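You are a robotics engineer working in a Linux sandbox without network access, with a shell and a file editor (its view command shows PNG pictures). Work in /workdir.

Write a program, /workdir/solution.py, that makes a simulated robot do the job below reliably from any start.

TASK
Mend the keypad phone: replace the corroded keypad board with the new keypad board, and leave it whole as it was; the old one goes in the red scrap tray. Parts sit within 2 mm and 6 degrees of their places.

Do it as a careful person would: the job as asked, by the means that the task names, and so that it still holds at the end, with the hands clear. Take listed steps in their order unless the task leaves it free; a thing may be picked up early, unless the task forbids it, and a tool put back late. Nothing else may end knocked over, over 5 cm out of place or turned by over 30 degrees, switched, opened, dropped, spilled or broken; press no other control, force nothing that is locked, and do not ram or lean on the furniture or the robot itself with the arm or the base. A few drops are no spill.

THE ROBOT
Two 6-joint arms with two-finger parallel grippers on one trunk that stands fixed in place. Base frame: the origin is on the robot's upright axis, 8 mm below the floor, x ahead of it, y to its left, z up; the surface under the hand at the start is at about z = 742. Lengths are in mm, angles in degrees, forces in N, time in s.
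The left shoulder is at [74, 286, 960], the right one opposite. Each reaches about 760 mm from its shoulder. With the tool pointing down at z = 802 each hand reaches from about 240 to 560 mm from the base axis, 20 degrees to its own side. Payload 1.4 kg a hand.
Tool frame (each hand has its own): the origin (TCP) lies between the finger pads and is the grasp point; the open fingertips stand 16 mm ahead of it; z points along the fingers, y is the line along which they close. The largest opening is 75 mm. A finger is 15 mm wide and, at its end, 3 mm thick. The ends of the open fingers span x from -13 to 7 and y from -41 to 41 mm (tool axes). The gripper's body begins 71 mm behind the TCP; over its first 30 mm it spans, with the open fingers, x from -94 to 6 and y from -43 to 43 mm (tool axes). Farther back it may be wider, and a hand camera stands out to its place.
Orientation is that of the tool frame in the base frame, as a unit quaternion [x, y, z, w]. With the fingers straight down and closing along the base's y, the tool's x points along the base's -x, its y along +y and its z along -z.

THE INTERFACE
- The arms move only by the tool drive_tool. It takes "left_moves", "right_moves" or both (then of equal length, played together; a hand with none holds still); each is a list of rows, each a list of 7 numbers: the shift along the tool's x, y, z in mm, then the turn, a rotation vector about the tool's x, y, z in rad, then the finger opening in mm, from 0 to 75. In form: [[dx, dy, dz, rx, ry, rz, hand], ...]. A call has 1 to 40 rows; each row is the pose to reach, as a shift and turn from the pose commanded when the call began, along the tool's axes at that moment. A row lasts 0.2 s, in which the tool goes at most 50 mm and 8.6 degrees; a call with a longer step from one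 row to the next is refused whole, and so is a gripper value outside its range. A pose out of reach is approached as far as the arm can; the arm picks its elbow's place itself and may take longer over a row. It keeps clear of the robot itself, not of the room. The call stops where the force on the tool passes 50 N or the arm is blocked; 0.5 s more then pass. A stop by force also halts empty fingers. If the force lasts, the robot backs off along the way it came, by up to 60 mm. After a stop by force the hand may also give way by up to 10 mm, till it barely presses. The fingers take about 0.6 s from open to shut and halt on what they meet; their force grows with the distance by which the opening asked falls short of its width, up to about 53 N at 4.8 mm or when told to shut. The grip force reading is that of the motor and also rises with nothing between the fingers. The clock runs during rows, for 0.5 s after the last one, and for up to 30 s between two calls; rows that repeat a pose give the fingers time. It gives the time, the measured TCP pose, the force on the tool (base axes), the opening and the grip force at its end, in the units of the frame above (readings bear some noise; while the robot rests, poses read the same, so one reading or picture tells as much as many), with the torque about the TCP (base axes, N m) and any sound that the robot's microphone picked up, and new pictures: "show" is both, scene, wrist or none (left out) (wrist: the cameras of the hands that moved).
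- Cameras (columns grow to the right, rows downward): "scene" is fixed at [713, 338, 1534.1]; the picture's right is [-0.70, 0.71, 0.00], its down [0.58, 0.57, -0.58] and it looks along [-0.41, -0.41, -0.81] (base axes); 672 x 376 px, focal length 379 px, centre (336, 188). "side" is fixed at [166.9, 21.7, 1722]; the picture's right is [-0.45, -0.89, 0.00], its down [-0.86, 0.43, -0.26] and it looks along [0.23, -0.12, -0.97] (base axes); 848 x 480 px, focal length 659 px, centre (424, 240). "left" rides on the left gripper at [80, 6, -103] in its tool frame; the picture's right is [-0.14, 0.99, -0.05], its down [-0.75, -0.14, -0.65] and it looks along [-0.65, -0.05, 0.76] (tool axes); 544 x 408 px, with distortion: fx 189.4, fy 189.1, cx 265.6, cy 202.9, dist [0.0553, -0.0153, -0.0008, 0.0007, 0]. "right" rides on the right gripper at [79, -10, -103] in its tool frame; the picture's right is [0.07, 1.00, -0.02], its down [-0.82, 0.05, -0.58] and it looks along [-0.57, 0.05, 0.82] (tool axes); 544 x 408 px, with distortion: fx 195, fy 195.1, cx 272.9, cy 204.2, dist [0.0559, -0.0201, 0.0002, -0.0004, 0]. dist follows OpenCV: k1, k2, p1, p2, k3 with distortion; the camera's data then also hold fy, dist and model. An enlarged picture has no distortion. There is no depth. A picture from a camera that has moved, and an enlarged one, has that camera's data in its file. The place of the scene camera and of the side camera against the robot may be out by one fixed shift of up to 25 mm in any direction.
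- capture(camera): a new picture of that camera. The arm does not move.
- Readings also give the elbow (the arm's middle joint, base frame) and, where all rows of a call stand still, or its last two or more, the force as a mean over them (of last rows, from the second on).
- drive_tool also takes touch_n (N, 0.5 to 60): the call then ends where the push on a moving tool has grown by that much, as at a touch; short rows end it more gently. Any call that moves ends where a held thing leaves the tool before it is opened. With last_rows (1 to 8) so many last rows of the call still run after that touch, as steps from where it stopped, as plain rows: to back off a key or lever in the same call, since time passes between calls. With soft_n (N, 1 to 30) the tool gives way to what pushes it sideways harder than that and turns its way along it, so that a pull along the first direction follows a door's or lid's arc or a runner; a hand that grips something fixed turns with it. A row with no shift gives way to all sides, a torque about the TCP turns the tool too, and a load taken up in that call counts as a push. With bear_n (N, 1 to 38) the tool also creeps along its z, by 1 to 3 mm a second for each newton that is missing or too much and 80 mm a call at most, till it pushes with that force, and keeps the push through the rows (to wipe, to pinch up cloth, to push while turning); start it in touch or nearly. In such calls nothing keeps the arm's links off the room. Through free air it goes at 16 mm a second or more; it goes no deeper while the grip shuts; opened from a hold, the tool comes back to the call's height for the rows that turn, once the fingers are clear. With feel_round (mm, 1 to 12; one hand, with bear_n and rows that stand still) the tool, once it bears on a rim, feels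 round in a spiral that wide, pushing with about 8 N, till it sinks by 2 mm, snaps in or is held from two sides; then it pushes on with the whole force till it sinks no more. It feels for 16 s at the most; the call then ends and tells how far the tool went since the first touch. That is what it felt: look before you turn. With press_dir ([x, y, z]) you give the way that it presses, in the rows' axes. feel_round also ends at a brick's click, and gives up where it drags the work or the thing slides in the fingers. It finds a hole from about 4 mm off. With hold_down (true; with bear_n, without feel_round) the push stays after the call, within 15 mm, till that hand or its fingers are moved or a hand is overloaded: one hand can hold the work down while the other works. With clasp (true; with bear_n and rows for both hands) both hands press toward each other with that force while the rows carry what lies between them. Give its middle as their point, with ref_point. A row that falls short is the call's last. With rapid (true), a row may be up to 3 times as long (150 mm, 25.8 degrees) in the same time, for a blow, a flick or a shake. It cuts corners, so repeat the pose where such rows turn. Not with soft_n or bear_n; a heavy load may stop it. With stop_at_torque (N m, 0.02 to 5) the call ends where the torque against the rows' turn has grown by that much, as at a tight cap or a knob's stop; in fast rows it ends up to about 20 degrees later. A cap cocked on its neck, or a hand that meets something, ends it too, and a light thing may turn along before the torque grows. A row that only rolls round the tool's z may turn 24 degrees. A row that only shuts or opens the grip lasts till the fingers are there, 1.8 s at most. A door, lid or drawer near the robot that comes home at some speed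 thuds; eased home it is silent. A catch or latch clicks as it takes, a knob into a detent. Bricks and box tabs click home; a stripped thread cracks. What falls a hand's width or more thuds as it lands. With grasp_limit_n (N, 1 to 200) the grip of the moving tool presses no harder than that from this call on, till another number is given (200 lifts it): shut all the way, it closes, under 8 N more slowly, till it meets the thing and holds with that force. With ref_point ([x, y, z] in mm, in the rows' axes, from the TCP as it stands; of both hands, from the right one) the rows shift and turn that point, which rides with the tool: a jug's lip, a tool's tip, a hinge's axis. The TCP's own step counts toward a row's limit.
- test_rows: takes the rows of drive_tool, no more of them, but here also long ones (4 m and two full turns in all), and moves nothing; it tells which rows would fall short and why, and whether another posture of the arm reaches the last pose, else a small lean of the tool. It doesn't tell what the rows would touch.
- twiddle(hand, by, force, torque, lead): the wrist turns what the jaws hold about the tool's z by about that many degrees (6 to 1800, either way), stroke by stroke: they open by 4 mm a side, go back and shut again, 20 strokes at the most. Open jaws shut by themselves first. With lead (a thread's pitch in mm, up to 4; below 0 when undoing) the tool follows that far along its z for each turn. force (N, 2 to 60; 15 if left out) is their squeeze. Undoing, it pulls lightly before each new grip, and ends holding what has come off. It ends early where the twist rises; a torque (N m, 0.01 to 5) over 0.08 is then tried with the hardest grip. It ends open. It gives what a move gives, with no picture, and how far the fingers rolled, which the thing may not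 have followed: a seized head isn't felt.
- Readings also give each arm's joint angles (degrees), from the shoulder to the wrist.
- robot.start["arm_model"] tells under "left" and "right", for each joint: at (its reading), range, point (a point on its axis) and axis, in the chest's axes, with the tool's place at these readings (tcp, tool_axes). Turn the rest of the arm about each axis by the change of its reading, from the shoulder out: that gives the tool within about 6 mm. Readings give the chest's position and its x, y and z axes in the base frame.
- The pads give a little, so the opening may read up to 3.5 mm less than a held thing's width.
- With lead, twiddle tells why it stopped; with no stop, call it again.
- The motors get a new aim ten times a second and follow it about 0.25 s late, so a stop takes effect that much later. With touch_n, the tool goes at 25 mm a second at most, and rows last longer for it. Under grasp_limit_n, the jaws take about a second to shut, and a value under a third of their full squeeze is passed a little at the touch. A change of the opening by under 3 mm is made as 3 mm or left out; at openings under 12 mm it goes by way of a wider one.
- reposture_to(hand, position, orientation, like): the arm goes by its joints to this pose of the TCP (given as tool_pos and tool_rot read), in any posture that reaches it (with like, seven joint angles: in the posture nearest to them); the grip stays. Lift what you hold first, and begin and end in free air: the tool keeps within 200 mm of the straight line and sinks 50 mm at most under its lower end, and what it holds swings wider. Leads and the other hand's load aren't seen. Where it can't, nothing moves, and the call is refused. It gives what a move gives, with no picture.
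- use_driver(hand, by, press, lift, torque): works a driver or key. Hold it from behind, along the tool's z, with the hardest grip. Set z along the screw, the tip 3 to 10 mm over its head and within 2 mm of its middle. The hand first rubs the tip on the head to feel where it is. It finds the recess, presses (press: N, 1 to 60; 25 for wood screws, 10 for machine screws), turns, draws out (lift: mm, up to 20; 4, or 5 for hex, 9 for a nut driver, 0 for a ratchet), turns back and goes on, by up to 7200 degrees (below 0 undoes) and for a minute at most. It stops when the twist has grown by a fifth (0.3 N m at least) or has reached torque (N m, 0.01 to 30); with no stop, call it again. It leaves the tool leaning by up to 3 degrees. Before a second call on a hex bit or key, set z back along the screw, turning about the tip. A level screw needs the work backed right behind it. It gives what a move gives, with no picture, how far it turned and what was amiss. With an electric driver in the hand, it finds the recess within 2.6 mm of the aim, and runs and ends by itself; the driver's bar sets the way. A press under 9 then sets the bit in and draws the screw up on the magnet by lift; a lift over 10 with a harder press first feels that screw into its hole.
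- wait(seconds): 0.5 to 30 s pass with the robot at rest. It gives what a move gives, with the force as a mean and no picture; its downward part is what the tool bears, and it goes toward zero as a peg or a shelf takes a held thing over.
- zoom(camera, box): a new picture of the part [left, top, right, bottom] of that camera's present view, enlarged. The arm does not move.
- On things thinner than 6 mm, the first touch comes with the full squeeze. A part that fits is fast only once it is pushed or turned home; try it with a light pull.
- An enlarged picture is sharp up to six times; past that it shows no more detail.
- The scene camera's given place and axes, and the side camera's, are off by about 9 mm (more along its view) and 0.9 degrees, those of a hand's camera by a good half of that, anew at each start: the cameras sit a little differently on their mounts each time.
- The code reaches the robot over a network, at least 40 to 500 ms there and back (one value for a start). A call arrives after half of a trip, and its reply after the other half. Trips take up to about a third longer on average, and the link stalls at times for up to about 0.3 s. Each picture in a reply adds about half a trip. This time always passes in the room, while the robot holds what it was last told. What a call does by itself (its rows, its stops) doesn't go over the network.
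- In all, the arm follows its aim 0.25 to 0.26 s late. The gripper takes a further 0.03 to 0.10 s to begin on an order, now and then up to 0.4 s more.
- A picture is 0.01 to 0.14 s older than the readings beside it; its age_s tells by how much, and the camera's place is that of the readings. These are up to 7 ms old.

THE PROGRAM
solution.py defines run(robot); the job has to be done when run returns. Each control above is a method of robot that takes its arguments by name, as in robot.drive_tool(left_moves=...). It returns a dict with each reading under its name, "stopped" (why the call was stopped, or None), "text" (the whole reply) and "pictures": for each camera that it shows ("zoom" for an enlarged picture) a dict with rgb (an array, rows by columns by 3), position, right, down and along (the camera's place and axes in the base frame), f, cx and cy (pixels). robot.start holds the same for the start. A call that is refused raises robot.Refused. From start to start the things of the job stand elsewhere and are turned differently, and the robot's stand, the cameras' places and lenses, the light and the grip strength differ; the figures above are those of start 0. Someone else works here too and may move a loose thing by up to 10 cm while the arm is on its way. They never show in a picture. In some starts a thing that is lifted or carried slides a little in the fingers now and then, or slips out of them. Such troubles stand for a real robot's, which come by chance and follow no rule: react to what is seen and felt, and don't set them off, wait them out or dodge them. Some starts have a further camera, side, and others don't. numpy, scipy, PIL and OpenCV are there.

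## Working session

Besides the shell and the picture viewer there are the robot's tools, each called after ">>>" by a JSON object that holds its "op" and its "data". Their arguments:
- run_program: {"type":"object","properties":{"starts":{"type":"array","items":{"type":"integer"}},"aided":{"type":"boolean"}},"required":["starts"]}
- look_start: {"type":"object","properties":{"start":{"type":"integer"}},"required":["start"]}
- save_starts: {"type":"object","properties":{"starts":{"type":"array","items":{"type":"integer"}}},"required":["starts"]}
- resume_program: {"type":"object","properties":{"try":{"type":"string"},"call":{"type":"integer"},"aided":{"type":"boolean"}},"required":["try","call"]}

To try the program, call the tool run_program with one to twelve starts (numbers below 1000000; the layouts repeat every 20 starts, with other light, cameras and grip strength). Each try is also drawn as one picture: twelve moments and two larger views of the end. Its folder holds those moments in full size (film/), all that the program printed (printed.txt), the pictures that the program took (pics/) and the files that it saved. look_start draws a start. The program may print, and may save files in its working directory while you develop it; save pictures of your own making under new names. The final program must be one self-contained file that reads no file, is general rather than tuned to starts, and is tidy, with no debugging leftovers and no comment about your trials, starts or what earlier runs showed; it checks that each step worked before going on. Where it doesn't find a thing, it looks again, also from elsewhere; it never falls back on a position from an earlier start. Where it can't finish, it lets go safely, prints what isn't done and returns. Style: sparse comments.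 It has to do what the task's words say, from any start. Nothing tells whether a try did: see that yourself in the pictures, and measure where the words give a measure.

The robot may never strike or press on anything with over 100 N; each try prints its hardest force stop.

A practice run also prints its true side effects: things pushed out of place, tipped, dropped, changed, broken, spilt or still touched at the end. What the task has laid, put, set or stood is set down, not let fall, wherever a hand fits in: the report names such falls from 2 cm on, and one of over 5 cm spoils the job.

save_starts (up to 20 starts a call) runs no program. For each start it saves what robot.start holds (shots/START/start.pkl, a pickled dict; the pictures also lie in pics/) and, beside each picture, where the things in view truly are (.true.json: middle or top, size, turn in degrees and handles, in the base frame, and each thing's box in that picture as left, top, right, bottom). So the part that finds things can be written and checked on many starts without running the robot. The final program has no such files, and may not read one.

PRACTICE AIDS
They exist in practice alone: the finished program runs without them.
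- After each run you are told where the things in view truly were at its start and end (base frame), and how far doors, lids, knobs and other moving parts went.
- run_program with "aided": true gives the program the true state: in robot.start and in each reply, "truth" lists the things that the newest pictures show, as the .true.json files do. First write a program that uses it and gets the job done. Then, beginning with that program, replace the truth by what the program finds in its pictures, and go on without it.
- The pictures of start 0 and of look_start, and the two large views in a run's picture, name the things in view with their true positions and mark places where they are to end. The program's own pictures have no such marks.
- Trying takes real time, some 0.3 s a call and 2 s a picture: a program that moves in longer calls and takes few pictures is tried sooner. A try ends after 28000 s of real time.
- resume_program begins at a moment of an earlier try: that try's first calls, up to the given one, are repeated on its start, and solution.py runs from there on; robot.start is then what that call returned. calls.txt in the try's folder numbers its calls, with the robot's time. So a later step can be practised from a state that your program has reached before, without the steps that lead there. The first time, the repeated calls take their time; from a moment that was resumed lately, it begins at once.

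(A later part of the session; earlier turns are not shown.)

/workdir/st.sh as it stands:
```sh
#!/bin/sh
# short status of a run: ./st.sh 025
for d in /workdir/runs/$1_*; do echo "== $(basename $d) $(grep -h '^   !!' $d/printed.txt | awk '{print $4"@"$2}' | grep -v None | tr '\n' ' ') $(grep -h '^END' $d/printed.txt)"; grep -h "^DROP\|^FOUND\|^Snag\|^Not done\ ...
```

>>> {"op": "run_program", "data": {"starts": [92,4,5,10,11,2], "aided": true}}

```text
start 92: the program ran to its end; ended at 767 s after 319 calls; force stops 0; side effects: none; picture: runs/063_start92/film.png
truly, at the start (base frame, mm): new keypad board middle [484.0, -292.0, 740.0], turned -101.0 degrees; grey rubber keypad middle [352.0, -21.0, 758.0], turned -96.0 degrees; small phone display middle [396.0, -25.0, 757.0], turned -96.0 degrees; black back shell middle [374.0, -23.0, 747.0], turned -96.0 degrees; orange front cover middle [374.0, -23.0, 753.0], turned -96.0 degrees; scrap top [431.0, 319.0, 734.0], turned -113.0 degrees; narrow board rest middle [486.0, -293.0, 734.0], turned -76.0 degrees; red scrap tray middle [431.0, 319.0, 742.0], turned -113.0 degrees; leaflet middle [613.0, -21.0, 858.0], turned -100.0 degrees
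truly, at the end (base frame, mm): new keypad board middle [484.0, -292.0, 740.0], turned -101.0 degrees; white mid frame middle [374.0, -23.0, 753.0], turned -96.0 degrees; grey rubber keypad middle [351.0, -20.0, 758.0], turned -95.0 degrees; small phone display middle [396.0, -26.0, 757.0], turned -96.0 degrees; gold earpiece middle [253.0, 48.0, 733.0], turned -1.0 degrees; black back shell middle [374.0, -23.0, 747.0], turned -96.0 degrees; orange front cover middle [299.0, -121.0, 739.0], turned -97.0 degrees; corroded keypad board middle [374.0, -23.0, 748.0], turned -96.0 degrees; scrap top [431.0, 319.0, 734.0], turned -113.0 degrees; red scrap tray middle [431.0, 319.0, 742.0], turned -113.0 degrees; leaflet middle [613.0, -21.0, 858.0], turned -100.0 degrees; narrow board rest middle [486.0, -293.0, 734.0], turned -76.0 degrees
ion.py", line 1419, in attempt
    raise Trouble from trouble
<run_path>.Trouble

END t 766 cpu 21
=========================================================================================================================================================================================================================================================================================================================================================================================================================================================================================================================================================================================================================================================================================================================================================================================================================================================================================================================================================================================================================================================================================================================================================================================================================================================================================================================================================================================================================================================================================================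=======================================================================================================================================================================================================================================================================================================================================================================================================================================================================================================================================================================================================================================================================================================================================================================================================================================================================================================================================================================================

start 4: the program ran to its end; ended at 727 s after 317 calls; force stops 0; side effects: none; picture: runs/063_start4/film.png
truly, at the start (base frame, mm): new keypad board middle [321.0, -403.0, 753.0], turned -95.0 degrees; grey rubber keypad middle [269.0, -70.0, 772.0], turned -95.0 degrees; small phone display middle [314.0, -74.0, 770.0], turned -95.0 degrees; black back shell middle [292.0, -72.0, 760.0], turned -95.0 degrees; orange front cover middle [292.0, -72.0, 767.0], turned -95.0 degrees; scrap top [400.0, 220.0, 747.0], turned -148.0 degrees; leaflet middle [516.0, -99.0, 870.0], turned -102.0 degrees; narrow board rest middle [327.0, -401.0, 748.0], turned -95.0 degrees; red scrap tray middle [400.0, 220.0, 755.0], turned -148.0 degrees
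truly, at the end (base frame, mm): new keypad board middle [321.0, -403.0, 753.0], turned -95.0 degrees; grey rubber keypad middle [269.0, -70.0, 772.0], turned -96.0 degrees; small phone display middle [315.0, -75.0, 770.0], turned -95.0 degrees; black back shell middle [292.0, -72.0, 760.0], turned -95.0 degrees; orange front cover middle [292.0, -72.0, 767.0], turned -95.0 degrees; scrap top [400.0, 220.0, 747.0], turned -148.0 degrees; narrow board rest middle [327.0, -401.0, 748.0], turned -95.0 degrees; coiled cable middle [347.0, 634.0, 915.0]; red scrap tray middle [400.0, 220.0, 755.0], turned -148.0 degrees; bottom right small parts cabinet drawer middle [537.0, 644.0, 937.0], slid to 0.0 (shut 0.0, open 125.0); third right small parts cabinet drawer middle [537.0, 644.0, 1010.0], slid to 0.0 (shut 0.0, open 125.0); second right small parts cabinet drawer middle [537.0, 644.0, 1083.0], slid to 0.0 (shut 0.0, open 125.0); leaflet middle [516.0, -99.0, 870.0], turned -102.0 degrees
truly, parts that move: bottom right small parts cabinet drawer slides from 0 (shut) to 125 (open) mm: 0 at the start, 0 to 0 on the way, 0 at the end; third right small parts cabinet drawer slides from 0 (shut) to 125 (open) mm: 0 at the start, 0 to 0 on the way, 0 at the end; second right small parts cabinet drawer slides from 0 (shut) to 125 (open) mm: 0 at the start, 0 to 0 on the way, 0 at the end
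y0.0 t0.0) err [-0.8  0.6 -1.6] [0.4 0.  0.3] short -1.6 F [-1.1  0.6 -0.7]  e118
END t 727 cpu 37
=============================================================================================================================================================================================================================================================================================================================================================================================================================================================================================================================================================================================================================================================================================================================================================================================================================================================================================================================================================================================================================================================================================================================================================================================================================================================================================================================================================================================================================================================================================================================================================================================================================================================================================================================================================================================================================================================================================================================================================================================================================================================================================================================================================================================================================================================================================================================================================================================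===================================================================================================

start 5: the program ran to its end; ended at 660 s after 261 calls; force stops 0; side effects: none; picture: runs/063_start5/film.png
truly, at the start (base frame, mm): new keypad board middle [520.0, -190.0, 736.0], turned -75.0 degrees; grey rubber keypad middle [457.0, -71.0, 754.0], turned -79.0 degrees; small phone display middle [500.0, -63.0, 752.0], turned -79.0 degrees; black back shell middle [479.0, -67.0, 742.0], turned -79.0 degrees; orange front cover middle [479.0, -67.0, 749.0], turned -79.0 degrees; scrap top [517.0, 303.0, 730.0], turned -95.0 degrees; red scrap tray middle [517.0, 303.0, 738.0], turned -95.0 degrees; narrow board rest middle [515.0, -192.0, 730.0], turned -45.0 degrees; leaflet middle [751.0, -25.0, 858.0], turned -77.0 degrees
truly, at the end (base frame, mm): new keypad board middle [520.0, -190.0, 736.0], turned -75.0 degrees; grey rubber keypad middle [458.0, -71.0, 754.0], turned -79.0 degrees; small phone display middle [500.0, -62.0, 752.0], turned -79.0 degrees; black back shell middle [479.0, -67.0, 742.0], turned -79.0 degrees; orange front cover middle [479.0, -67.0, 749.0], turned -79.0 degrees; scrap top [517.0, 303.0, 730.0], turned -95.0 degrees; red scrap tray middle [517.0, 303.0, 738.0], turned -95.0 degrees; narrow board rest middle [515.0, -192.0, 730.0], turned -45.0 degrees; bottom right small parts cabinet drawer middle [520.0, 688.0, 920.0], slid to 0.0 (shut 0.0, open 125.0); third right small parts cabinet drawer middle [520.0, 688.0, 993.0], slid to 0.0 (shut 0.0, open 125.0); second right small parts cabinet drawer middle [520.0, 688.0, 1066.0], slid to 0.0 (shut 0.0, open 125.0); top drawer middle [356.0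, 805.0, 770.0], slid to 0.0 (shut 0.0, open 475.0)
truly, parts that move: bottom right small parts cabinet drawer slides from 0 (shut) to 125 (open) mm: 0 at the start, 0 to 0 on the way, 0 at the end; second right small parts cabinet drawer slides from 0 (shut) to 125 (open) mm: 0 at the start, 0 to 0 on the way, 0 at the end; top drawer slides from 0 (shut) to 475 (open) mm: 0 at the start, 0 to 0 on the way, 0 at the end; third right small parts cabinet drawer slides from 0 (shut) to 125 (open) mm: 0 at the start, 0 to 0 on the way, 0 at the end
0 t0.0) err [ 2.9  0.2 -0.9] [ 0.4 -0.3 -0.3] short -0.9 F [ 1.7  0.6 -0.7]  e121
END t 660 cpu 16
================================================================================================================================================================================================================================================================================================================================================================================================================================================================================================================================================================================================================================================================================================================================================================================================================================================================================================================================================================================================================================================================================================================================================================================================================================================================================================================================================================================================================================================================================================================================================================================================================================================================================================================================================================================================================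================================================================================================================================================================================================================================================================================================================================================================================================================================================================================================================================================================================================================================================================================

start 10: the program ran to its end; ended at 819 s after 339 calls; force stops 0; side effects: none; picture: runs/063_start10/film.png
truly, at the start (base frame, mm): new keypad board middle [522.0, -256.0, 748.0], turned 65.0 degrees; grey rubber keypad middle [408.0, 55.0, 766.0], turned -91.0 degrees; small phone display middle [453.0, 54.0, 764.0], turned -91.0 degrees; black back shell middle [431.0, 55.0, 754.0], turned -91.0 degrees; orange front cover middle [431.0, 55.0, 761.0], turned -91.0 degrees; scrap top [437.0, 320.0, 742.0], turned -89.0 degrees; red scrap tray middle [437.0, 320.0, 750.0], turned -89.0 degrees; narrow board rest middle [518.0, -258.0, 742.0], turned -134.0 degrees; leaflet middle [723.0, 56.0, 880.0], turned -90.0 degrees
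truly, at the end (base frame, mm): new keypad board middle [522.0, -256.0, 748.0], turned 65.0 degrees; white mid frame middle [430.0, 55.0, 760.0], turned -91.0 degrees; grey rubber keypad middle [408.0, 56.0, 766.0], turned -92.0 degrees; small phone display middle [452.0, 55.0, 764.0], turned -91.0 degrees; gold earpiece middle [307.0, 59.0, 741.0], turned -123.0 degrees; black back shell middle [431.0, 55.0, 754.0], turned -91.0 degrees; orange front cover middle [343.0, 162.0, 747.0], turned -90.0 degrees; corroded keypad board middle [431.0, 55.0, 756.0], turned -91.0 degrees; scrap top [437.0, 320.0, 742.0], turned -89.0 degrees; red scrap tray middle [437.0, 320.0, 750.0], turned -89.0 degrees; narrow board rest middle [518.0, -258.0, 742.0], turned -134.0 degrees; leaflet middle [723.0, 56.0, 880.0], turned -90.0 degrees
ion.py", line 1419, in attempt
    raise Trouble from trouble
<run_path>.Trouble

END t 819 cpu 42
==================================================================================================================================================================================================================================================================================================================================================================================================================================================================================================================================================================================================================================================================================================================================================================================================================================================================================================================================================================================================================================================================================================================================================================================================================================================================================================================================================================================================================================================================================================================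==============================================================================================================================================================================================================================================================================================================================================================================================================================================================================================================================================================================================================================================================================================================================================================================================================================================================================================================================================================================

start 11: the program ran to its end; ended at 247 s after 142 calls; force stops 0; side effects: none; picture: runs/063_start11/film.png
truly, at the start (base frame, mm): new keypad board middle [490.0, -78.0, 752.0], turned -83.0 degrees; grey rubber keypad middle [342.0, 144.0, 772.0], turned -77.0 degrees; small phone display middle [386.0, 154.0, 770.0], turned -77.0 degrees; black back shell middle [365.0, 149.0, 759.0], turned -77.0 degrees; orange front cover middle [365.0, 149.0, 766.0], turned -77.0 degrees; scrap top [291.0, 457.0, 747.0], turned -76.0 degrees; red scrap tray middle [291.0, 457.0, 755.0], turned -76.0 degrees; narrow board rest middle [490.0, -79.0, 747.0], turned -105.0 degrees; leaflet middle [659.0, 212.0, 885.0], turned -76.0 degrees
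truly, at the end (base frame, mm): new keypad board middle [490.0, -78.0, 752.0], turned -83.0 degrees; grey rubber keypad middle [342.0, 144.0, 772.0], turned -77.0 degrees; small phone display middle [386.0, 154.0, 770.0], turned -77.0 degrees; black back shell middle [365.0, 149.0, 759.0], turned -77.0 degrees; orange front cover middle [365.0, 149.0, 766.0], turned -77.0 degrees; scrap top [291.0, 457.0, 747.0], turned -76.0 degrees; red scrap tray middle [291.0, 457.0, 755.0], turned -76.0 degrees; narrow board rest middle [490.0, -79.0, 747.0], turned -105.0 degrees; leaflet middle [659.0, 212.0, 885.0], turned -76.0 degrees
ion.py", line 1419, in attempt
    raise Trouble from trouble
<run_path>.Trouble

END t 247 cpu 11
=============================================================================================================================================================================================================================================================================================================================================================================================================================================================================================================================================================================================================================================================================================================================================================================================================================================================================================================================================================================================================================================================================================================================================================================================================================================================================================================================================================================================================================================================================================================================================================================================================================================================================================================================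===================================================================================================================================================================================================================================================================================================================================================================================================================================================================================================================================================================================================================================================================================================================================================================

start 2: the program ran to its end; ended at 1671 s after 1140 calls; force stops 0; side effects: none; picture: runs/063_start2/film.png
truly, at the start (base frame, mm): new keypad board middle [523.0, -307.0, 746.0], turned 98.0 degrees; grey rubber keypad middle [323.0, -42.0, 764.0], turned -91.0 degrees; small phone display middle [367.0, -43.0, 763.0], turned -91.0 degrees; black back shell middle [345.0, -42.0, 753.0], turned -91.0 degrees; orange front cover middle [345.0, -42.0, 759.0], turned -91.0 degrees; scrap top [461.0, 188.0, 740.0], turned -106.0 degrees; red scrap tray middle [461.0, 188.0, 749.0], turned -106.0 degrees; leaflet middle [647.0, -30.0, 871.0], turned -93.0 degrees; narrow board rest middle [519.0, -308.0, 740.0], turned -109.0 degrees
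truly, at the end (base frame, mm): new keypad board middle [523.0, -307.0, 746.0], turned 98.0 degrees; white mid frame middle [345.0, -42.0, 759.0], turned -91.0 degrees; grey rubber keypad middle [323.0, -42.0, 764.0], turned -91.0 degrees; small phone display middle [366.0, -42.0, 763.0], turned -91.0 degrees; gold earpiece middle [289.0, 43.0, 739.0], turned -130.0 degrees; black back shell middle [345.0, -42.0, 753.0], turned -91.0 degrees; orange front cover middle [282.0, -146.0, 746.0], turned -92.0 degrees; corroded keypad board middle [345.0, -42.0, 754.0], turned -91.0 degrees; scrap top [461.0, 188.0, 740.0], turned -106.0 degrees; narrow board rest middle [519.0, -308.0, 740.0], turned -109.0 degrees; red scrap tray middle [461.0, 188.0, 749.0], turned -106.0 degrees
truly, parts that move: bottom right small parts cabinet drawer slides from 0 (shut) to 125 (open) mm: 0 at the start, 0 to 0 on the way, 0 at the end; third right small parts cabinet drawer slides from 0 (shut) to 125 (open) mm: 0 at the start, 0 to 0 on the way, 0 at the end; top drawer slides from 0 (shut) to 475 (open) mm: 0 at the start, 0 to 0 on the way, 0 at the end
n.py", line 1419, in attempt
    raise Trouble from trouble
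<run_path>.Trouble

END t 1671 cpu 146
=========================================================================================================================================================================================================================================================================================================================================================================================================================================================================================================================================================================================================================================================================================================================================================================================================================================================================================================================================================================================================================================================================================================================================================================================================================================================================================================================================================================================================================================================================================================================================================================================================================================================================================================================================================================================================================================================================================================================================================================================================================================================================================================================================================================================================================================================================================================================================================================================================================================================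=======================================
```

```bash
cd /workdir; ./st.sh 063
```

```text
== 063_start10 pop@123  END t 819 cpu 42
      1 FOUND at first [48.  -0.2  4. ] yaw 0 tilt 0 (-0.5,0.1,0.2 y0.4 t0.2)
      1 Snag (harness) the grip on the earpiece is 18.0 mm wide
      1 DROP [48.  -0.2  4. ] yaw 0 tilt 0 v033 t 226
      1 FOUND [49.  -0.1  4. ] yaw 0 tilt 0 (-0.5,0.1,0.2 y-0.8 t0.2) [] v038 t 235
      1 DROP [51.  -0.1  5. ] yaw -17 tilt 9 v043 t 284
      2 Snag: the grip on the earpiece is 0.0 mm wide.
      1 Snag: the earpiece isn't seen where it was put.
      1 Snag: the grip on the earpiece is 0.0 mm wide.
      1 Snag: the grip on the earpiece is 0.3 mm wide.
      2 Snag: the grip on the earpiece is 0.0 mm wide.
      2 Snag: the earpiece isn't where it was.
      1 CRASH Tb (most recent call last):
== 063_start11  END t 247 cpu 11
      1 Snag: the right camera doesn't show the fingers and the phone.
      2 Snag: a move was refused: row 29 steps farther than a row can; nothing moved.
      6 Snag: a move was refused: row 18 steps farther than a row can; nothing moved.
      1 CRASH Tb (most recent call last):
== 063_start2 pop@110  END t 1671 cpu 146
      1 FOUND at first [49.  -0.1  4. ] yaw 0 tilt 0 (-0.2,-0.1,0.2 y-0.1 t0.2)
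      1 DROP [50.  -1.1  4. ] yaw 0 tilt 0 v030 t 216
      1 FOUND [50.  -1.1  4. ] yaw 0 tilt 0 (0.1,-0.3,0.2 y0.2 t0.2) [] v034 t 220
      1 DROP [50.  -1.1  4. ] yaw -20 tilt 6 v039 t 261
      1 Snag: the earpiece doesn't go into its place.
      1 FOUND [50.   0.9  4. ] yaw 0 tilt 0 (0.2,0.4,0.2 y0.8 t0.2) [] v105 t 610
      1 DROP [49.   0.9  4. ] yaw -10 tilt 20 v110 t 650
      1 Snag: the grip on the earpiece is 0.0 mm wide.
      1 Snag: the earpiece isn't where it was.
      1 Snag: the earpiece isn't seen in the hand.
      6 Snag: the earpiece isn't found.
      1 CRASH Tb (most recent call last):
== 063_start4 pop@107 snap@715  END t 727 cpu 37
      1 FOUND at first [50.2 -0.6  4. ] yaw 0 tilt 0 (-0.1,-0.0,0.2 y0.0 t0.2)
      1 DROP [50.2  0.4  4. ] yaw 0 tilt 0 v031 t 210
      1 FOUND [50.2  0.4  4. ] yaw 0 tilt 0 (-0.1,0.2,0.1 y-0.2 t0.3) [] v035 t 215
      1 DROP [51.2  0.5  5. ] yaw 22 tilt 6 v040 t 255
      1 FOUND [50.2 -0.6  4. ] yaw 0 tilt 0 (-0.2,-0.4,0.2 y-0.0 t0.3) [] v062 t 364
      1 DROP [52.2 -0.4  5. ] yaw -18 tilt 9 v067 t 404
      2 Snag: the earpiece isn't where it was.
      1 FOUND [50.2  0.4  4. ] yaw -180 tilt 0 (0.1,-0.4,0.2 y0.1 t0.2) [] v112 t 626
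      1 The phone ok
== 063_start5 pop@188 snap@644  END t 660 cpu 16
      1 FOUND at first [47.9 -0.1  4. ] yaw 0 tilt 0 (-0.6,-0.1,0.1 y-0.4 t0.0)
      1 Snag (harness) the grip on the earpiece is 17.1 mm wide
      1 DROP [47.9 -0.1  4. ] yaw 0 tilt 0 v043 t 289
      1 FOUND [47.7 -0.3  4. ] yaw 0 tilt 0 (-0.5,-0.5,0.1 y0.1 t0.0) [] v047 t 294
      1 Snag (harness) the earpiece isn't seen where it was put
      1 DROP [47.9 -0.1  6. ] yaw -23 tilt 1 v053 t 357
      1 FOUND [48.8 -0.3  4. ] yaw -2 tilt 0 (-0.1,-0.3,0.1 y-1.2 t0.1) [] v076 t 499
      1 Snag (harness) the grip on the earpiece is 17.4 mm wide
      1 DROP [48.8 -0.3  4. ] yaw -2 tilt 0 v078 t 537
      1 FOUND [47.9 -0.1  4. ] yaw 0 tilt 0 (-0.2,0.2,0.1 y-0.3 t0.0) [] v082 t 542
      1 The phone ok
== 063_start92 pop@112  END t 766 cpu 21
      1 FOUND at first [49.4 -0.8  4. ] yaw 0 tilt 0 (-0.3,0.1,0.3 y-0.2 t0.3)
      1 DROP [51.2  0.4  5. ] yaw 20 tilt 9 v031 t 228
      1 Snag: the grip on the earpiece is 0.0 mm wide.
      1 Snag: the earpiece isn't where it was.
      6 Snag: the grip on the earpiece is 0.0 mm wide.
      1 Snag: the right arm stopped in row 14 (right hand): the held thing left the tool; the commanded pose is now the measured
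      1 CRASH Tb (most recent call last):
```

```bash
cd /workdir && ls && cat mk.sh && cat st.sh && wc -l src/*.py && diff -r bak/src055 src
```

```text
CM.pkl
F.pkl
P.pkl
TB.pkl
an6.py
an7.py
askew.py
ba.py
bak
bev.py
dev.py
drop.py
drop2.py
drop3.py
drop4.py
e1.py
e2.py
e3.py
e4.py
e5.py
e6.py
e7.py
e8.py
e_.py
ear.py
ear2.py
ear3.py
ear4.py
ear5.py
ed.py
final.py
fm.py
fr.py
frameT.pkl
grips.py
hop.py
kin.py
kp.py
kp2.py
lay.py
lib0.py
lib1.py
lp.py
mk.sh
mock.py
mont.py
old
p1.py
pics
probe.py
rect0.py
rid.py
rid2.py
rider.py
runs
sc.py
shots
shp.py
sl.py
solution.py
src
st.sh
start0
t1.py
t2.py
t3.py
two.py
two2.py
two3.py
two4.py
two5.py
two6.py
two7.py
view
x0.py
x1.py
x2.py
x3.py
x4.py
x5.py
#!/bin/sh
cd /workdir; cat src/*.py > final.py; if [ "$1" = f ]; then cp final.py solution.py; else cat final.py dev.py > solution.py; fi; python3 -c "import solution"
#!/bin/sh
# short status of a run: ./st.sh 025
for d in /workdir/runs/$1_*; do echo "== $(basename $d) $(grep -h '^   !!' $d/printed.txt | awk '{print $4"@"$2}' | grep -v None | tr '\n' ' ') $(grep -h '^END' $d/printed.txt)"; grep -h "^DROP\|^FOUND\|^Snag\|^Not done\|^The phone\|Error\|^CRASH" $d/printed.txt | grep -v "let go" | cut -c1-120 | uniq -c; done
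   94 src/a_geom.py
  129 src/b_shapes.py
  195 src/c_vision.py
  225 src/d_hand.py
  349 src/e_eyes.py
  452 src/f_job.py
 1444 total
diff -r bak/src055/c_vision.py src/c_vision.py
77,81c77,89
< def shows_grille(pic, T):
<     """The earpiece is plain gold but for the dark grille in its top."""
<     places = [grid((-0.5, 0.5, 1.5), (-y, y), [6.3]) for y in (3, 7)]
<     middle, rim = np.median(pic.colours(apply(T, places))[0][..., 0], axis=1)
<     return rim - middle > 0.3
---
> def by_grille(pic, T):
>     """The earpiece's pose as the dark grille in its top gives it, and whether there is such a grille."""
>     xs, ys = np.arange(-4.5, 4.6, 0.15), np.arange(-7.5, 7.6, 0.15)
>     P = grid(xs, ys, [6.3]).reshape(len(ys), len(xs), 3)
>     red = pic.colours(apply(T, P))[0][..., 0]
>     inner = np.all(np.abs(P[..., :2]) < (2, 4), axis=-1)
>     dark = red < 0.55 * red[inner].min() + 0.45 * np.percentile(red, 70)
>     labels = cv2.connectedComponents(dark.astype(np.uint8))[1]
>     grille = P[labels == labels[inner][red[inner].argmin()]][:, :2]
>     (across, along), axes = np.linalg.eigh(np.cov(grille.T, bias=True))
>     if not (0.5 < across < 1.9 and 6 < along < 12):
>         return T, False
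>     return T @ flat(*grille.mean(0), 0, wrap(2 * yaw_of(axes)) / 2), True
diff -r bak/src055/e_eyes.py src/e_eyes.py
114c114,120
<         return self.grounded(hand, thing, T) if thing in (self.tray, *self.frame.riders) else T, quality
---
>         if thing in (self.tray, *self.frame.riders):
>             T = self.grounded(hand, thing, T)
>         if thing is self.earpiece:
>             T, grille = by_grille(pic, T)
>             if grille and thing is hand.held:  # the fingers hide much of its outline
>                 quality = 1.0
>         return T, quality
123c129
<             return at(thing.pose[2, 3])
---
>             return at(thing.pose[2, 3]) @ inv(levelled(thing.pose)) @ thing.pose
169a176
>         pic.pose = hand.camera
183c190
<         if thing is self.earpiece and not shows_grille(pic, T) or thing is self.frame and not shows_window(pic, T):
---
>         if thing is self.earpiece and not by_grille(pic, T)[1] or thing is self.frame and not shows_window(pic, T):
diff -r bak/src055/f_job.py src/f_job.py
129a130
>         off_display = flat(3 if part is self.earpiece else 0)
131c132
<             self.straddle(hand, part, grasp_pose(part.tip, lean, flip))
---
>             self.straddle(hand, part, off_display @ grasp_pose(part.tip, lean, flip))
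177a179,180
>         if hand.held is self.frame:
>             goal = goal @ pose(turn=(0, 2.5, 0))  # the earpiece's end lands first, since a jolt can unseat it
226,230c229,236
<             hand.go(raised(goal, -1) @ inv(hand.grip), step=1.2, shake=True, touching=True)
<             self.look(hand)
<             if self.is_seated(part):
<                 self.release(hand)
<                 return
---
>             aim = raised(goal, -1)
>             for _ in range(5 if part is self.earpiece else 1):  # nothing guides the earpiece in
>                 hand.go(aim @ inv(hand.grip), step=1.2, shake=True, touching=True)
>                 self.look(hand)
>                 if self.is_seated(part):
>                     self.release(hand)
>                     return
>                 aim = flat(*0.8 * (goal - part.pose)[:2, 3]) @ aim
332c338,340
<         return sideways < (2.2 if part in self.parts else 2.8) and height < (4 if part is self.cover else 2.7)
---
>         square = abs(gap(self.seat(part), part.pose)[5]) < 4
>         play = {self.earpiece: 1.2, self.keypad: 2.8, self.display: 2.8}.get(part, 2.2)
>         return square and sideways < play and height < (4 if part is self.cover else 2.7)
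386a395,396
>                 if rider is self.earpiece and not rider.lost:
>                     self.take_off(rider)  # on the table it lies level for a new grip
```

```bash
cd /workdir && ls runs/063_start11 && cat runs/063_start11/printed.txt | head -120 && cat runs/063_start11/calls.txt | head -60
```

```text
calls.txt
film
film.png
pics
printed.txt
solution.py
v001.jpg
v001.pkl
v002.jpg
v002.pkl
v003.jpg
v003.pkl
v004.jpg
v004.pkl
v005.jpg
v005.pkl
v006.jpg
v006.pkl
v007.jpg
v007.pkl
v008.jpg
v008.pkl
v009.jpg
v009.pkl
v010.jpg
v010.pkl
v011.jpg
v011.pkl
v012.jpg
v012.pkl
v013.jpg
v013.pkl
v014.jpg
v014.pkl
v015.jpg
v015.pkl
v016.jpg
v016.pkl
v017.jpg
v017.pkl
v018.jpg
v018.pkl
v019.jpg
v019.pkl
v020.jpg
v020.pkl
v021.jpg
v021.pkl
v022.jpg
v022.pkl
v023.jpg
v023.pkl
v024.jpg
v024.pkl
v025.jpg
v025.pkl
v026.jpg
v026.pkl
v027.jpg
v027.pkl
v028.jpg
v028.pkl
v029.jpg
v029.pkl
v030.jpg
v030.pkl
v031.jpg
v031.pkl
v032.jpg
v032.pkl
v033.jpg
v033.pkl
v034.jpg
v034.pkl
v035.jpg
v035.pkl
v036.jpg
v036.pkl
v037.jpg
v037.pkl
v038.jpg
v038.pkl
v039.jpg
v039.pkl
v040.jpg
v040.pkl
v041.jpg
v041.pkl
v042.jpg
v042.pkl
    go l (250.0,400.0,930.0 y0.0 t0.0) err [-0.3 -0.2  0.8] [-0.2  0.5  0. ] short 0.8 F [2.2 0.  0.5]  e118
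    go r (250.0,-400.0,930.0 y0.0 t0.0) err [-4.3  2.3  0.1] [0.2 0.8 0.2] short 0.1 F [-1.7  0.5 -0.5]  e119
> search front cover t 8
    go l (271.0,195.2,956.0 y0.0 t0.0) err [-2.6  1.7 -0.9] [ 0.6  0.  -0.1] short -0.9 F [-1.2  0.4 -0.6]  e110
> spot left front cover False t 13
   v001 l front cover r 14 q 0.95 [-6.   3.3  9.1 -0.8  0.8  0.2] (354.8,137.2,755.1 y7.3 t1.1)
   v001 l front cover r 4 q 0.95 [-0.  0.  0. -0.  0. -0.] (354.7,137.2,755.2 y7.3 t1.1)
   v001 l front cover r 14 q 0.31 [ 5.8 -3.8  8.7 -4.6 -0.4  0.3] (354.9,137.7,754.7 y-172.6 t4.6)
    go l (319.4,263.8,926.0 y7.3 t0.0) err [-4.6 -1.3 -0.4] [-0.1  0.5 -0.2] short -0.4 F [-2.3 -0.4  0.1]  e108
  eye left False [  79.1    5.2 -102.2]
    go l (310.5,333.2,926.0 y7.3 t0.0) err [ 0.7 -0.2 -1. ] [-0.2  0.2 -0.2] short -1.0 F [ 3.  -0.3  0.1]  e109
  eye left True [  81.     4.6 -109.2]
> spot left front cover t 23
   v004 l front cover r 14 q 0.97 [-6.8 13.1 16.2 -0.4  0.5  0.1] (341.4,147.8,762.2 y7.3 t0.6)
   v004 l front cover r 4 q 0.97 [-0.   0.1  0.1  0.   0.  -0. ] (341.4,147.8,762.3 y7.2 t0.7)
   v004 l front cover r 14 q 0.49 [  6.6 -12.6  15.6   1.1  -0.5   0.1] (341.6,147.3,761.6 y-172.7 t1.2)
   v004 l front cover r 4 q 0.47 [ 0.  -0.1  0.1 -0.1 -0.1 -0. ] (341.6,147.4,761.7 y-172.8 t1.1)
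  holder (344.4,150.1,756.0 y7.2 t0.0) [-0.  -0.2 -0.2 -0.2  0.3 -0. ] [ 0. -0.  0.  0. -0.  0.]
    go l (345.4,150.2,827.0 y7.2 t0.0) err [-0.3  0.7 -0.8] [-0.2  0.1 -0.2] short -0.8 F [0.  0.3 0.1] se e106
   v005 l front cover r 4 q 0.07 [-2.1 -6.9 -0.9 -0.2 -0.1  0.3] (343.2,143.0,761.6 y7.6 t0.2)
   v005 l front cover r 25 q 0.93 [17.2 -7.  -0.9 -0.7 -0.   0.3] (362.4,145.4,761.6 y7.6 t0.7)
   v006 l phone holder r 4 q 0.81 [ 0.1 -0.1 -0.2  0.1  0.   0. ] (344.5,150.1,755.7 y7.3 t0.1)
    go l (345.4,150.2,812.0 y7.2 t0.0) err [-0.6  1.3 -0.9] [-0.1  0.4  0.1] short -1.0 F [ 0.  -0.4 -0.3] se e103
    go l (345.4,150.2,765.0 y7.2 t0.0) err [ 3.7 -2.2  7.1] [ 0.5 -0.8  0.3] short 7.4 F [0.  0.1 4. ] seto e105
   v007 l phone holder r 4 q 0.99 [ 1.2  0.4  1.4 -0.2 -0.2 -0.2] (345.6,150.6,757.4 y7.1 t0.3)
   v007 l phone holder r 4 q 0.99 [ 1.  -0.  -1.6  0.  -0.   0. ] (345.4,150.2,754.4 y7.2 t0.0)
  scale left 1.0130 lean 0
    go l (345.4,150.2,827.0 y7.2 t0.0) err [-2.3  0.3 -5.5] [-0.2  0.3 -0.1] short -5.7 F [ 0.5  0.3 -2.2]  e102
  holder (359.0,146.4,743.4 y11.8 t0.0) [ 0.   0.3  1.5 -1.9  0.4  4.4] [-0.  0.  0. -0. -0. -0.]
    go l (250.0,400.0,925.4 y0.0 t0.0) err [-2.1 -0.6 -4.3] [-0.2  0.7 -0.4] short -4.4 F [ 0.3 -0.1 -2.3]  e118
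    go r (366.2,15.1,921.9 y11.8 t5.0) err [ 0.9 -0.9  2.9] [-0.6 -0.2  0. ] short 2.9 F [-2.4 -2.6 -1.1]  e54
  eye right True [ 78.9  -8.7 -93.2]
> spot right front cover t 56
   v009 r front cover r 14 q 0.26 [ 2.8  7.3 -7.   1.7 -2.8 -2. ] (379.2,206.1,734.4 y12.0 t3.2)
   v009 r front cover r 14 q 0.23 [-6.  -6.1 -5.3 -0.3  0.1 -0.1] (382.6,205.6,736.0 y-166.1 t0.3)
    go r (381.4,-53.3,921.4 y11.8 t0.0) err [ 1.1  0.5 -6.2] [0.6 0.2 0.5] short -6.2 F [1.6 2.6 0.6]  e62
  eye right True [ 78.8  -8.5 -93.3]
> spot right front cover t 62
   v011 r front cover r 14 q 0.35 [-15.1 -14.   16.2   4.1  -1.   -0.3] (370.9,183.9,757.5 y13.7 t4.3)
   v011 r front cover r 14 q 0.22 [ -9.4 -18.6 -11.2   3.3   2.3  -1.9] (386.8,221.5,730.1 y-167.8 t4.0)
    go r (307.8,94.8,922.3 y11.8 t10.0) err [ 0.3 -0.5  2.8] [-0.8  0.2 -0.1] short 2.8 F [ 0.  -0.6 -0.6]  e49
  eye right True [ 78.7  -8.5 -93.3]
> spot right front cover t 69
   v013 r front cover r 14 q 0.56 [-14.3  -5.1  18.2   7.1  -4.6  -0.9] (366.5,181.3,759.6 y11.4 t8.4)
   v013 r front cover r 4 q 0.43 [-3.3 -0.3  4.3  4.7  1.2  0.2] (363.1,179.7,763.6 y11.8 t12.3)
   v013 r front cover r 14 q 0.62 [ 9.3  4.8 16.9 -5.7 -0.7  0.4] (371.3,182.6,758.2 y-167.0 t5.7)
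   v013 r front cover r 4 q 0.61 [ 0.1 -0.   0.1 -0.1 -0.  -0. ] (371.2,182.6,758.3 y-167.0 t5.8)
   v014 r front cover r 14 q 0.10 [-1.8 -6.7 -1.4  0.   0.1  9. ] (388.3,558.4,740.0 y67.3 t0.1)
   v014 r front cover r 14 q 0.10 [-0.   6.2 -4.4 -2.1 -0.8  9. ] (388.8,560.1,736.9 y-112.8 t2.2)
    go r (358.7,-139.8,921.4 y11.8 t0.0) err [ 0.6  0.4 -4. ] [0.7 0.2 0.2] short -4.0 F [1.9 1.8 0.2]  e87
  eye right True [ 78.7  -8.4 -93.3]
> spot right front cover t 77
   v016 r front cover r 14 q 0.37 [-5.8 -4.9  5.7  5.5 -1.2  0.5] (385.0,205.9,747.0 y14.4 t5.6)
   v016 r front cover r 14 q 0.21 [-5.  -7.3 -1.4 -0.1  0.1  1.8] (392.6,220.4,740.0 y-164.2 t0.2)
Snag: the right camera doesn't show the fingers and the phone.
> empty_hands t 77
    go r (250.0,-400.0,925.4 y0.0 t0.0) err [-0.  -0.3  0. ] [ 0.3  0.3 -0. ] short 0.0 F [ 1.5 -0.4 -0.8]  e119
> search front cover t 86
    go l (360.0,146.6,921.4 y11.8 t0.0) err [-2.   1.2  1.1] [ 0.8 -0.3  0.4] short 1.1 F [-1.5  1.1 -0.5]  e91
> spot left front cover True t 91
   v017 l front cover r 14 q 0.92 [-6.8  0.1 16.6 -0.4  0.6  0.2] (360.3,145.0,758.0 y7.3 t0.7)
   v017 l front cover r 4 q 0.90 [-0.1 -0.   0.1 -0.   0.   0. ] (360.3,145.0,758.1 y7.3 t0.8)
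   v017 l front cover r 14 q 0.45 [ 6.9 -0.  16.6  0.7 -0.5  0.2] (360.2,144.9,758.0 y-172.7 t0.9)
    go l (324.9,271.5,921.4 y7.3 t0.0) err [ 0.7 -1.6  0.6] [ 0.1  0.1 -0.3] short 0.6 F [ 2.1 -0.1 -0.1]  e107
  eye left True [  81.     4.3 -109.2]
> spot left front cover t 97
   v019 l front cover r 14 q 0.98 [-7.4  9.8 17.2 -0.5  0.6  0.3] (349.8,145.7,758.5 y7.4 t0.8)
   v019 l front cover r 4 q 0.98 [-0.  0.  0.  0.  0. -0.] (349.8,145.8,758.6 y7.4 t0.8)
   v019 l front cover r 14 q 0.46 [ 7.3 -9.6 16.9  0.9 -0.7  0.2] (349.9,145.6,758.3 y-172.7 t1.1)
   v019 l front cover r 4 q 0.45 [ 0.  -0.   0.1 -0.1 -0.1 -0. ] (349.9,145.6,758.3 y-172.7 t1.1)
  holder (352.9,148.7,752.2 y7.4 t0.0) [-0.  -0.2 -0.2 -0.2  0.5 -0. ] [-0. -0. -0. -0. -0. -0.]
    go l (353.9,148.8,823.2 y7.4 t0.0) err [-1.2 -0.1 -0.4] [-0.2  0.1  0.1] short -0.4 F [-0.3  0.7  0.2] se e104
   v020 l front cover r 4 q 0.13 [ 2.5 -3.   0.2 -0.9  0.   0.2] (355.9,146.0,759.0 y7.6 t0.9)
   v020 l front cover r 25 q 0.93 [10.4 -2.8  0.2 -0.4 -0.1  0.2] (363.6,147.2,759.1 y7.6 t0.4)
   v021 l phone holder r 4 q 0.81 [ 0.  -0.1 -0.2  0.1  0.  -0. ] (353.0,148.6,752.0 y7.4 t0.1)
    go l (353.9,148.8,808.2 y7.4 t0.0) err [ 0.2 -0.7 -0.1] [0.1 0.  0.1] short -0.1 F [0.7 0.2 0.4] se e103
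    go l (353.9,148.8,761.2 y7.4 t0.0) err [ 4.2 -2.7  7.8] [ 0.4 -0.8  0.2] short 8.0 F [1.  0.2 4.4] seto e105
   v022 l phone holder r 4 q 0.99 [ 0.5  0.   0.5 -0.  -0.2 -0.2] (353.4,148.8,752.7 y7.2 t0.2)
   v022 l phone holder r 4 q 0.99 [ 0. -0. -0.  0. -0.  0.] (352.9,148.7,752.2 y7.4 t0.0)
  scale left 1.0131 lean 0
    go l (353.9,148.8,823.2 y7.4 t0.0) err [-3.1  0.4 -4.5] [-0.4  0.7  0.1] short -4.6 F [-0.9  0.7 -1.5]  e102
  holder (360.3,147.1,742.6 y10.4 t0.0) [-0.   0.6  1.2 -2.   0.6  3. ] [ 0. -0. -0. -0. -0. -0.]
    go l (250.0,400.0,924.6 y0.0 t0.0) err [-2.4 -2.4 -4.4] [ 0.1  0.6 -0.4] short -4.4 F [-0.5 -1.  -1.1]  e119
    go r (364.4,15.7,921.1 y10.4 t5.0) err [-0.1 -1.4  3.2] [-0.7 -0.4 -0.1] short 3.2 F [-2.9 -2.9 -1.2]  e56
  eye right True [ 78.8  -8.4 -93.3]
> spot right front cover t 130
   v024 r front cover r 14 q 0.27 [ 2.1  7.9 -5.9  2.  -2.5 -1.9] (379.3,205.2,734.7 y12.1 t3.2)
   v024 r front cover r 14 q 0.39 [ 8.5 -7.3 -5.1 -0.8  3.4 -2.6] (369.2,202.0,735.5 y-168.6 t3.5)
    go r (377.9,-53.0,920.6 y10.4 t0.0) err [ 0.4 -0.8 -6. ] [0.6 0.2 0.4] short -6.0 F [2.6 1.7 0.2]  e64
  eye right True [ 78.8  -8.4 -93.3]
> spot right front cover t 136
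   v026 r front cover r 14 q 0.23 [-9.1 11.1 -6.2 -4.8 -3.4 -2.1] (371.3,212.9,734.4 y11.0 t5.8)
   v026 r front cover r 14 q 0.22 [ -8.9 -15.5 -10.1   3.1   2.3  -0.9] (387.9,221.3,730.5 y-167.8 t3.9)
    go r (307.9,96.8,921.6 y10.4 t10.0) err [0.3 0.6 4. ] [-0.7 -0.3 -0.1] short 4.0 F [-0.6 -1.4 -0.3]  e47
  eye right True [ 78.7  -8.6 -93.3]
> spot right front cover t 143
   v028 r front cover r 14 q 0.65 [-15.5  -5.8  20.2   6.2  -4.1  -0.8] (365.3,179.6,760.8 y11.5 t7.4)
   v028 r front cover r 4 q 0.43 [-2.6 -0.1  3.2  4.2  1.2  0.2] (362.6,178.5,763.8 y11.9 t10.8)
   v028 r front cover r 14 q 0.68 [10.   5.4 18.4 -4.4 -1.2  0.5] (370.6,181.1,759.0 y-166.9 t4.6)
   v028 r front cover r 4 q 0.68 [ 0.1  0.   0.2 -0.1 -0.1  0. ] (370.4,181.1,759.2 y-166.9 t4.7)
   v029 r front cover r 14 q 0.09 [-1.  -1.9 -3.9  2.2 -0.1  9.8] (385.8,552.0,736.7 y66.8 t2.2)
   v029 r front cover r 14 q 0.09 [ 2.1  2.2 -0.6 -1.2 -0.7  9.8] (385.4,550.9,739.9 y-113.2 t1.4)
  holder (-73.2,33.1,787.4 y-76.6 t0.0) [ 86.5 -11.    6.8   4.2  -0.8   3.3] [ 48.8 -30.   35.2   1.6  -2.1 -39.7]
> search new board t 143
Snag: a move was refused: row 29 steps farther than a row can; nothing moved.
> empty_hands t 143
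    go r (250.0,-400.0,969.4 y0.0 t0.0) err [-4.1  1.9 -1.6] [0.5 0.7 0.2] short -1.6 F [-2.   0.2 -0.1]  e111
> search front cover t 158
    go l (255.2,32.2,965.4 y-76.6 t0.0) err [-0.3  1.6  0.8] [ 0.2 -0.6  0.1] short 0.8 F [-1.4  2.8 -1.2]  e81
> spot left front cover True t 164
   v030 l front cover r 14 q 0.96 [ 10.5   0.  -28.7  -0.8   1.6   0.3] (374.3,130.4,756.7 y7.4 t1.8)
   v030 l front cover r 4 q 0.96 [ 0.  -0.  -0.1 -0.  -0.   0. ] (374.3,130.4,756.6 y7.4 t1.8)
   v030 l front cover r 14 q 0.60 [-16.8   0.1 -27.6   0.9   2.5   0.1] (380.5,131.1,757.8 y-172.8 t2.6)
   v030 l front cover r 4 q 0.62 [-0.4 -0.  -0.7  0.1  0.   0. ] (380.9,131.2,757.1 y-172.8 t2.7)
    go l (338.7,256.8,965.4 y7.4 t0.0) err [-2.3  0.1 -0.2] [-0.2 -0.1  0.5] short -0.2 F [-1.8 -0.6 -0.5]  e95
  eye left True [  81.1    4.4 -109.2]
> spot left front cover t 173
   v032 l front cover r 14 q 0.97 [  5.1  -9.4 -26.7  -0.4   0.8  -0.3] (350.8,145.9,758.7 y7.4 t0.9)
   v032 l front cover r 4 q 0.97 [ 0.  -0.  -0.1 -0.  -0.   0. ] (350.8,145.8,758.6 y7.5 t0.9)
   v032 l front cover r 14 q 0.38 [ -2.2   6.9 -22.4  -6.1   2.3   1.2] (347.5,147.9,763.0 y-171.2 t6.5)
1 2.7 s drive_tool
2 7.5 s drive_tool
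3 7.9 s capture
4 11.4 s drive_tool
5 12.9 s wait
6 13.4 s capture
7 14.1 s zoom
8 17.0 s drive_tool
9 18.5 s wait
10 18.9 s zoom
11 21.6 s drive_tool
12 23.1 s wait
13 23.6 s zoom
14 24.3 s capture
15 25.1 s zoom
16 32.1 s drive_tool
17 32.5 s zoom
18 33.4 s zoom
19 37.9 s drive_tool
20 43.1 s drive_tool
21 43.5 s zoom
22 45.5 s drive_tool
23 49.3 s drive_tool
24 54.1 s drive_tool
25 55.6 s wait
26 56.1 s zoom
27 56.8 s capture
28 57.6 s zoom
29 60.4 s drive_tool
30 61.9 s wait
31 62.3 s zoom
32 63.1 s capture
33 63.9 s zoom
34 67.3 s drive_tool
35 68.8 s wait
36 69.2 s zoom
37 70.0 s capture
38 70.7 s zoom
39 71.8 s zoom
40 75.5 s drive_tool
41 77.0 s wait
42 77.5 s zoom
43 78.2 s capture
44 79.0 s zoom
45 80.8 s wait
46 82.3 s wait
47 86.1 s drive_tool
48 89.9 s drive_tool
49 91.4 s wait
50 91.8 s capture
51 92.6 s zoom
52 95.9 s drive_tool
53 97.3 s wait
54 97.8 s zoom
55 98.5 s capture
56 99.3 s zoom
57 105.9 s drive_tool
58 106.4 s zoom
59 107.2 s zoom
60 111.7 s drive_tool
```

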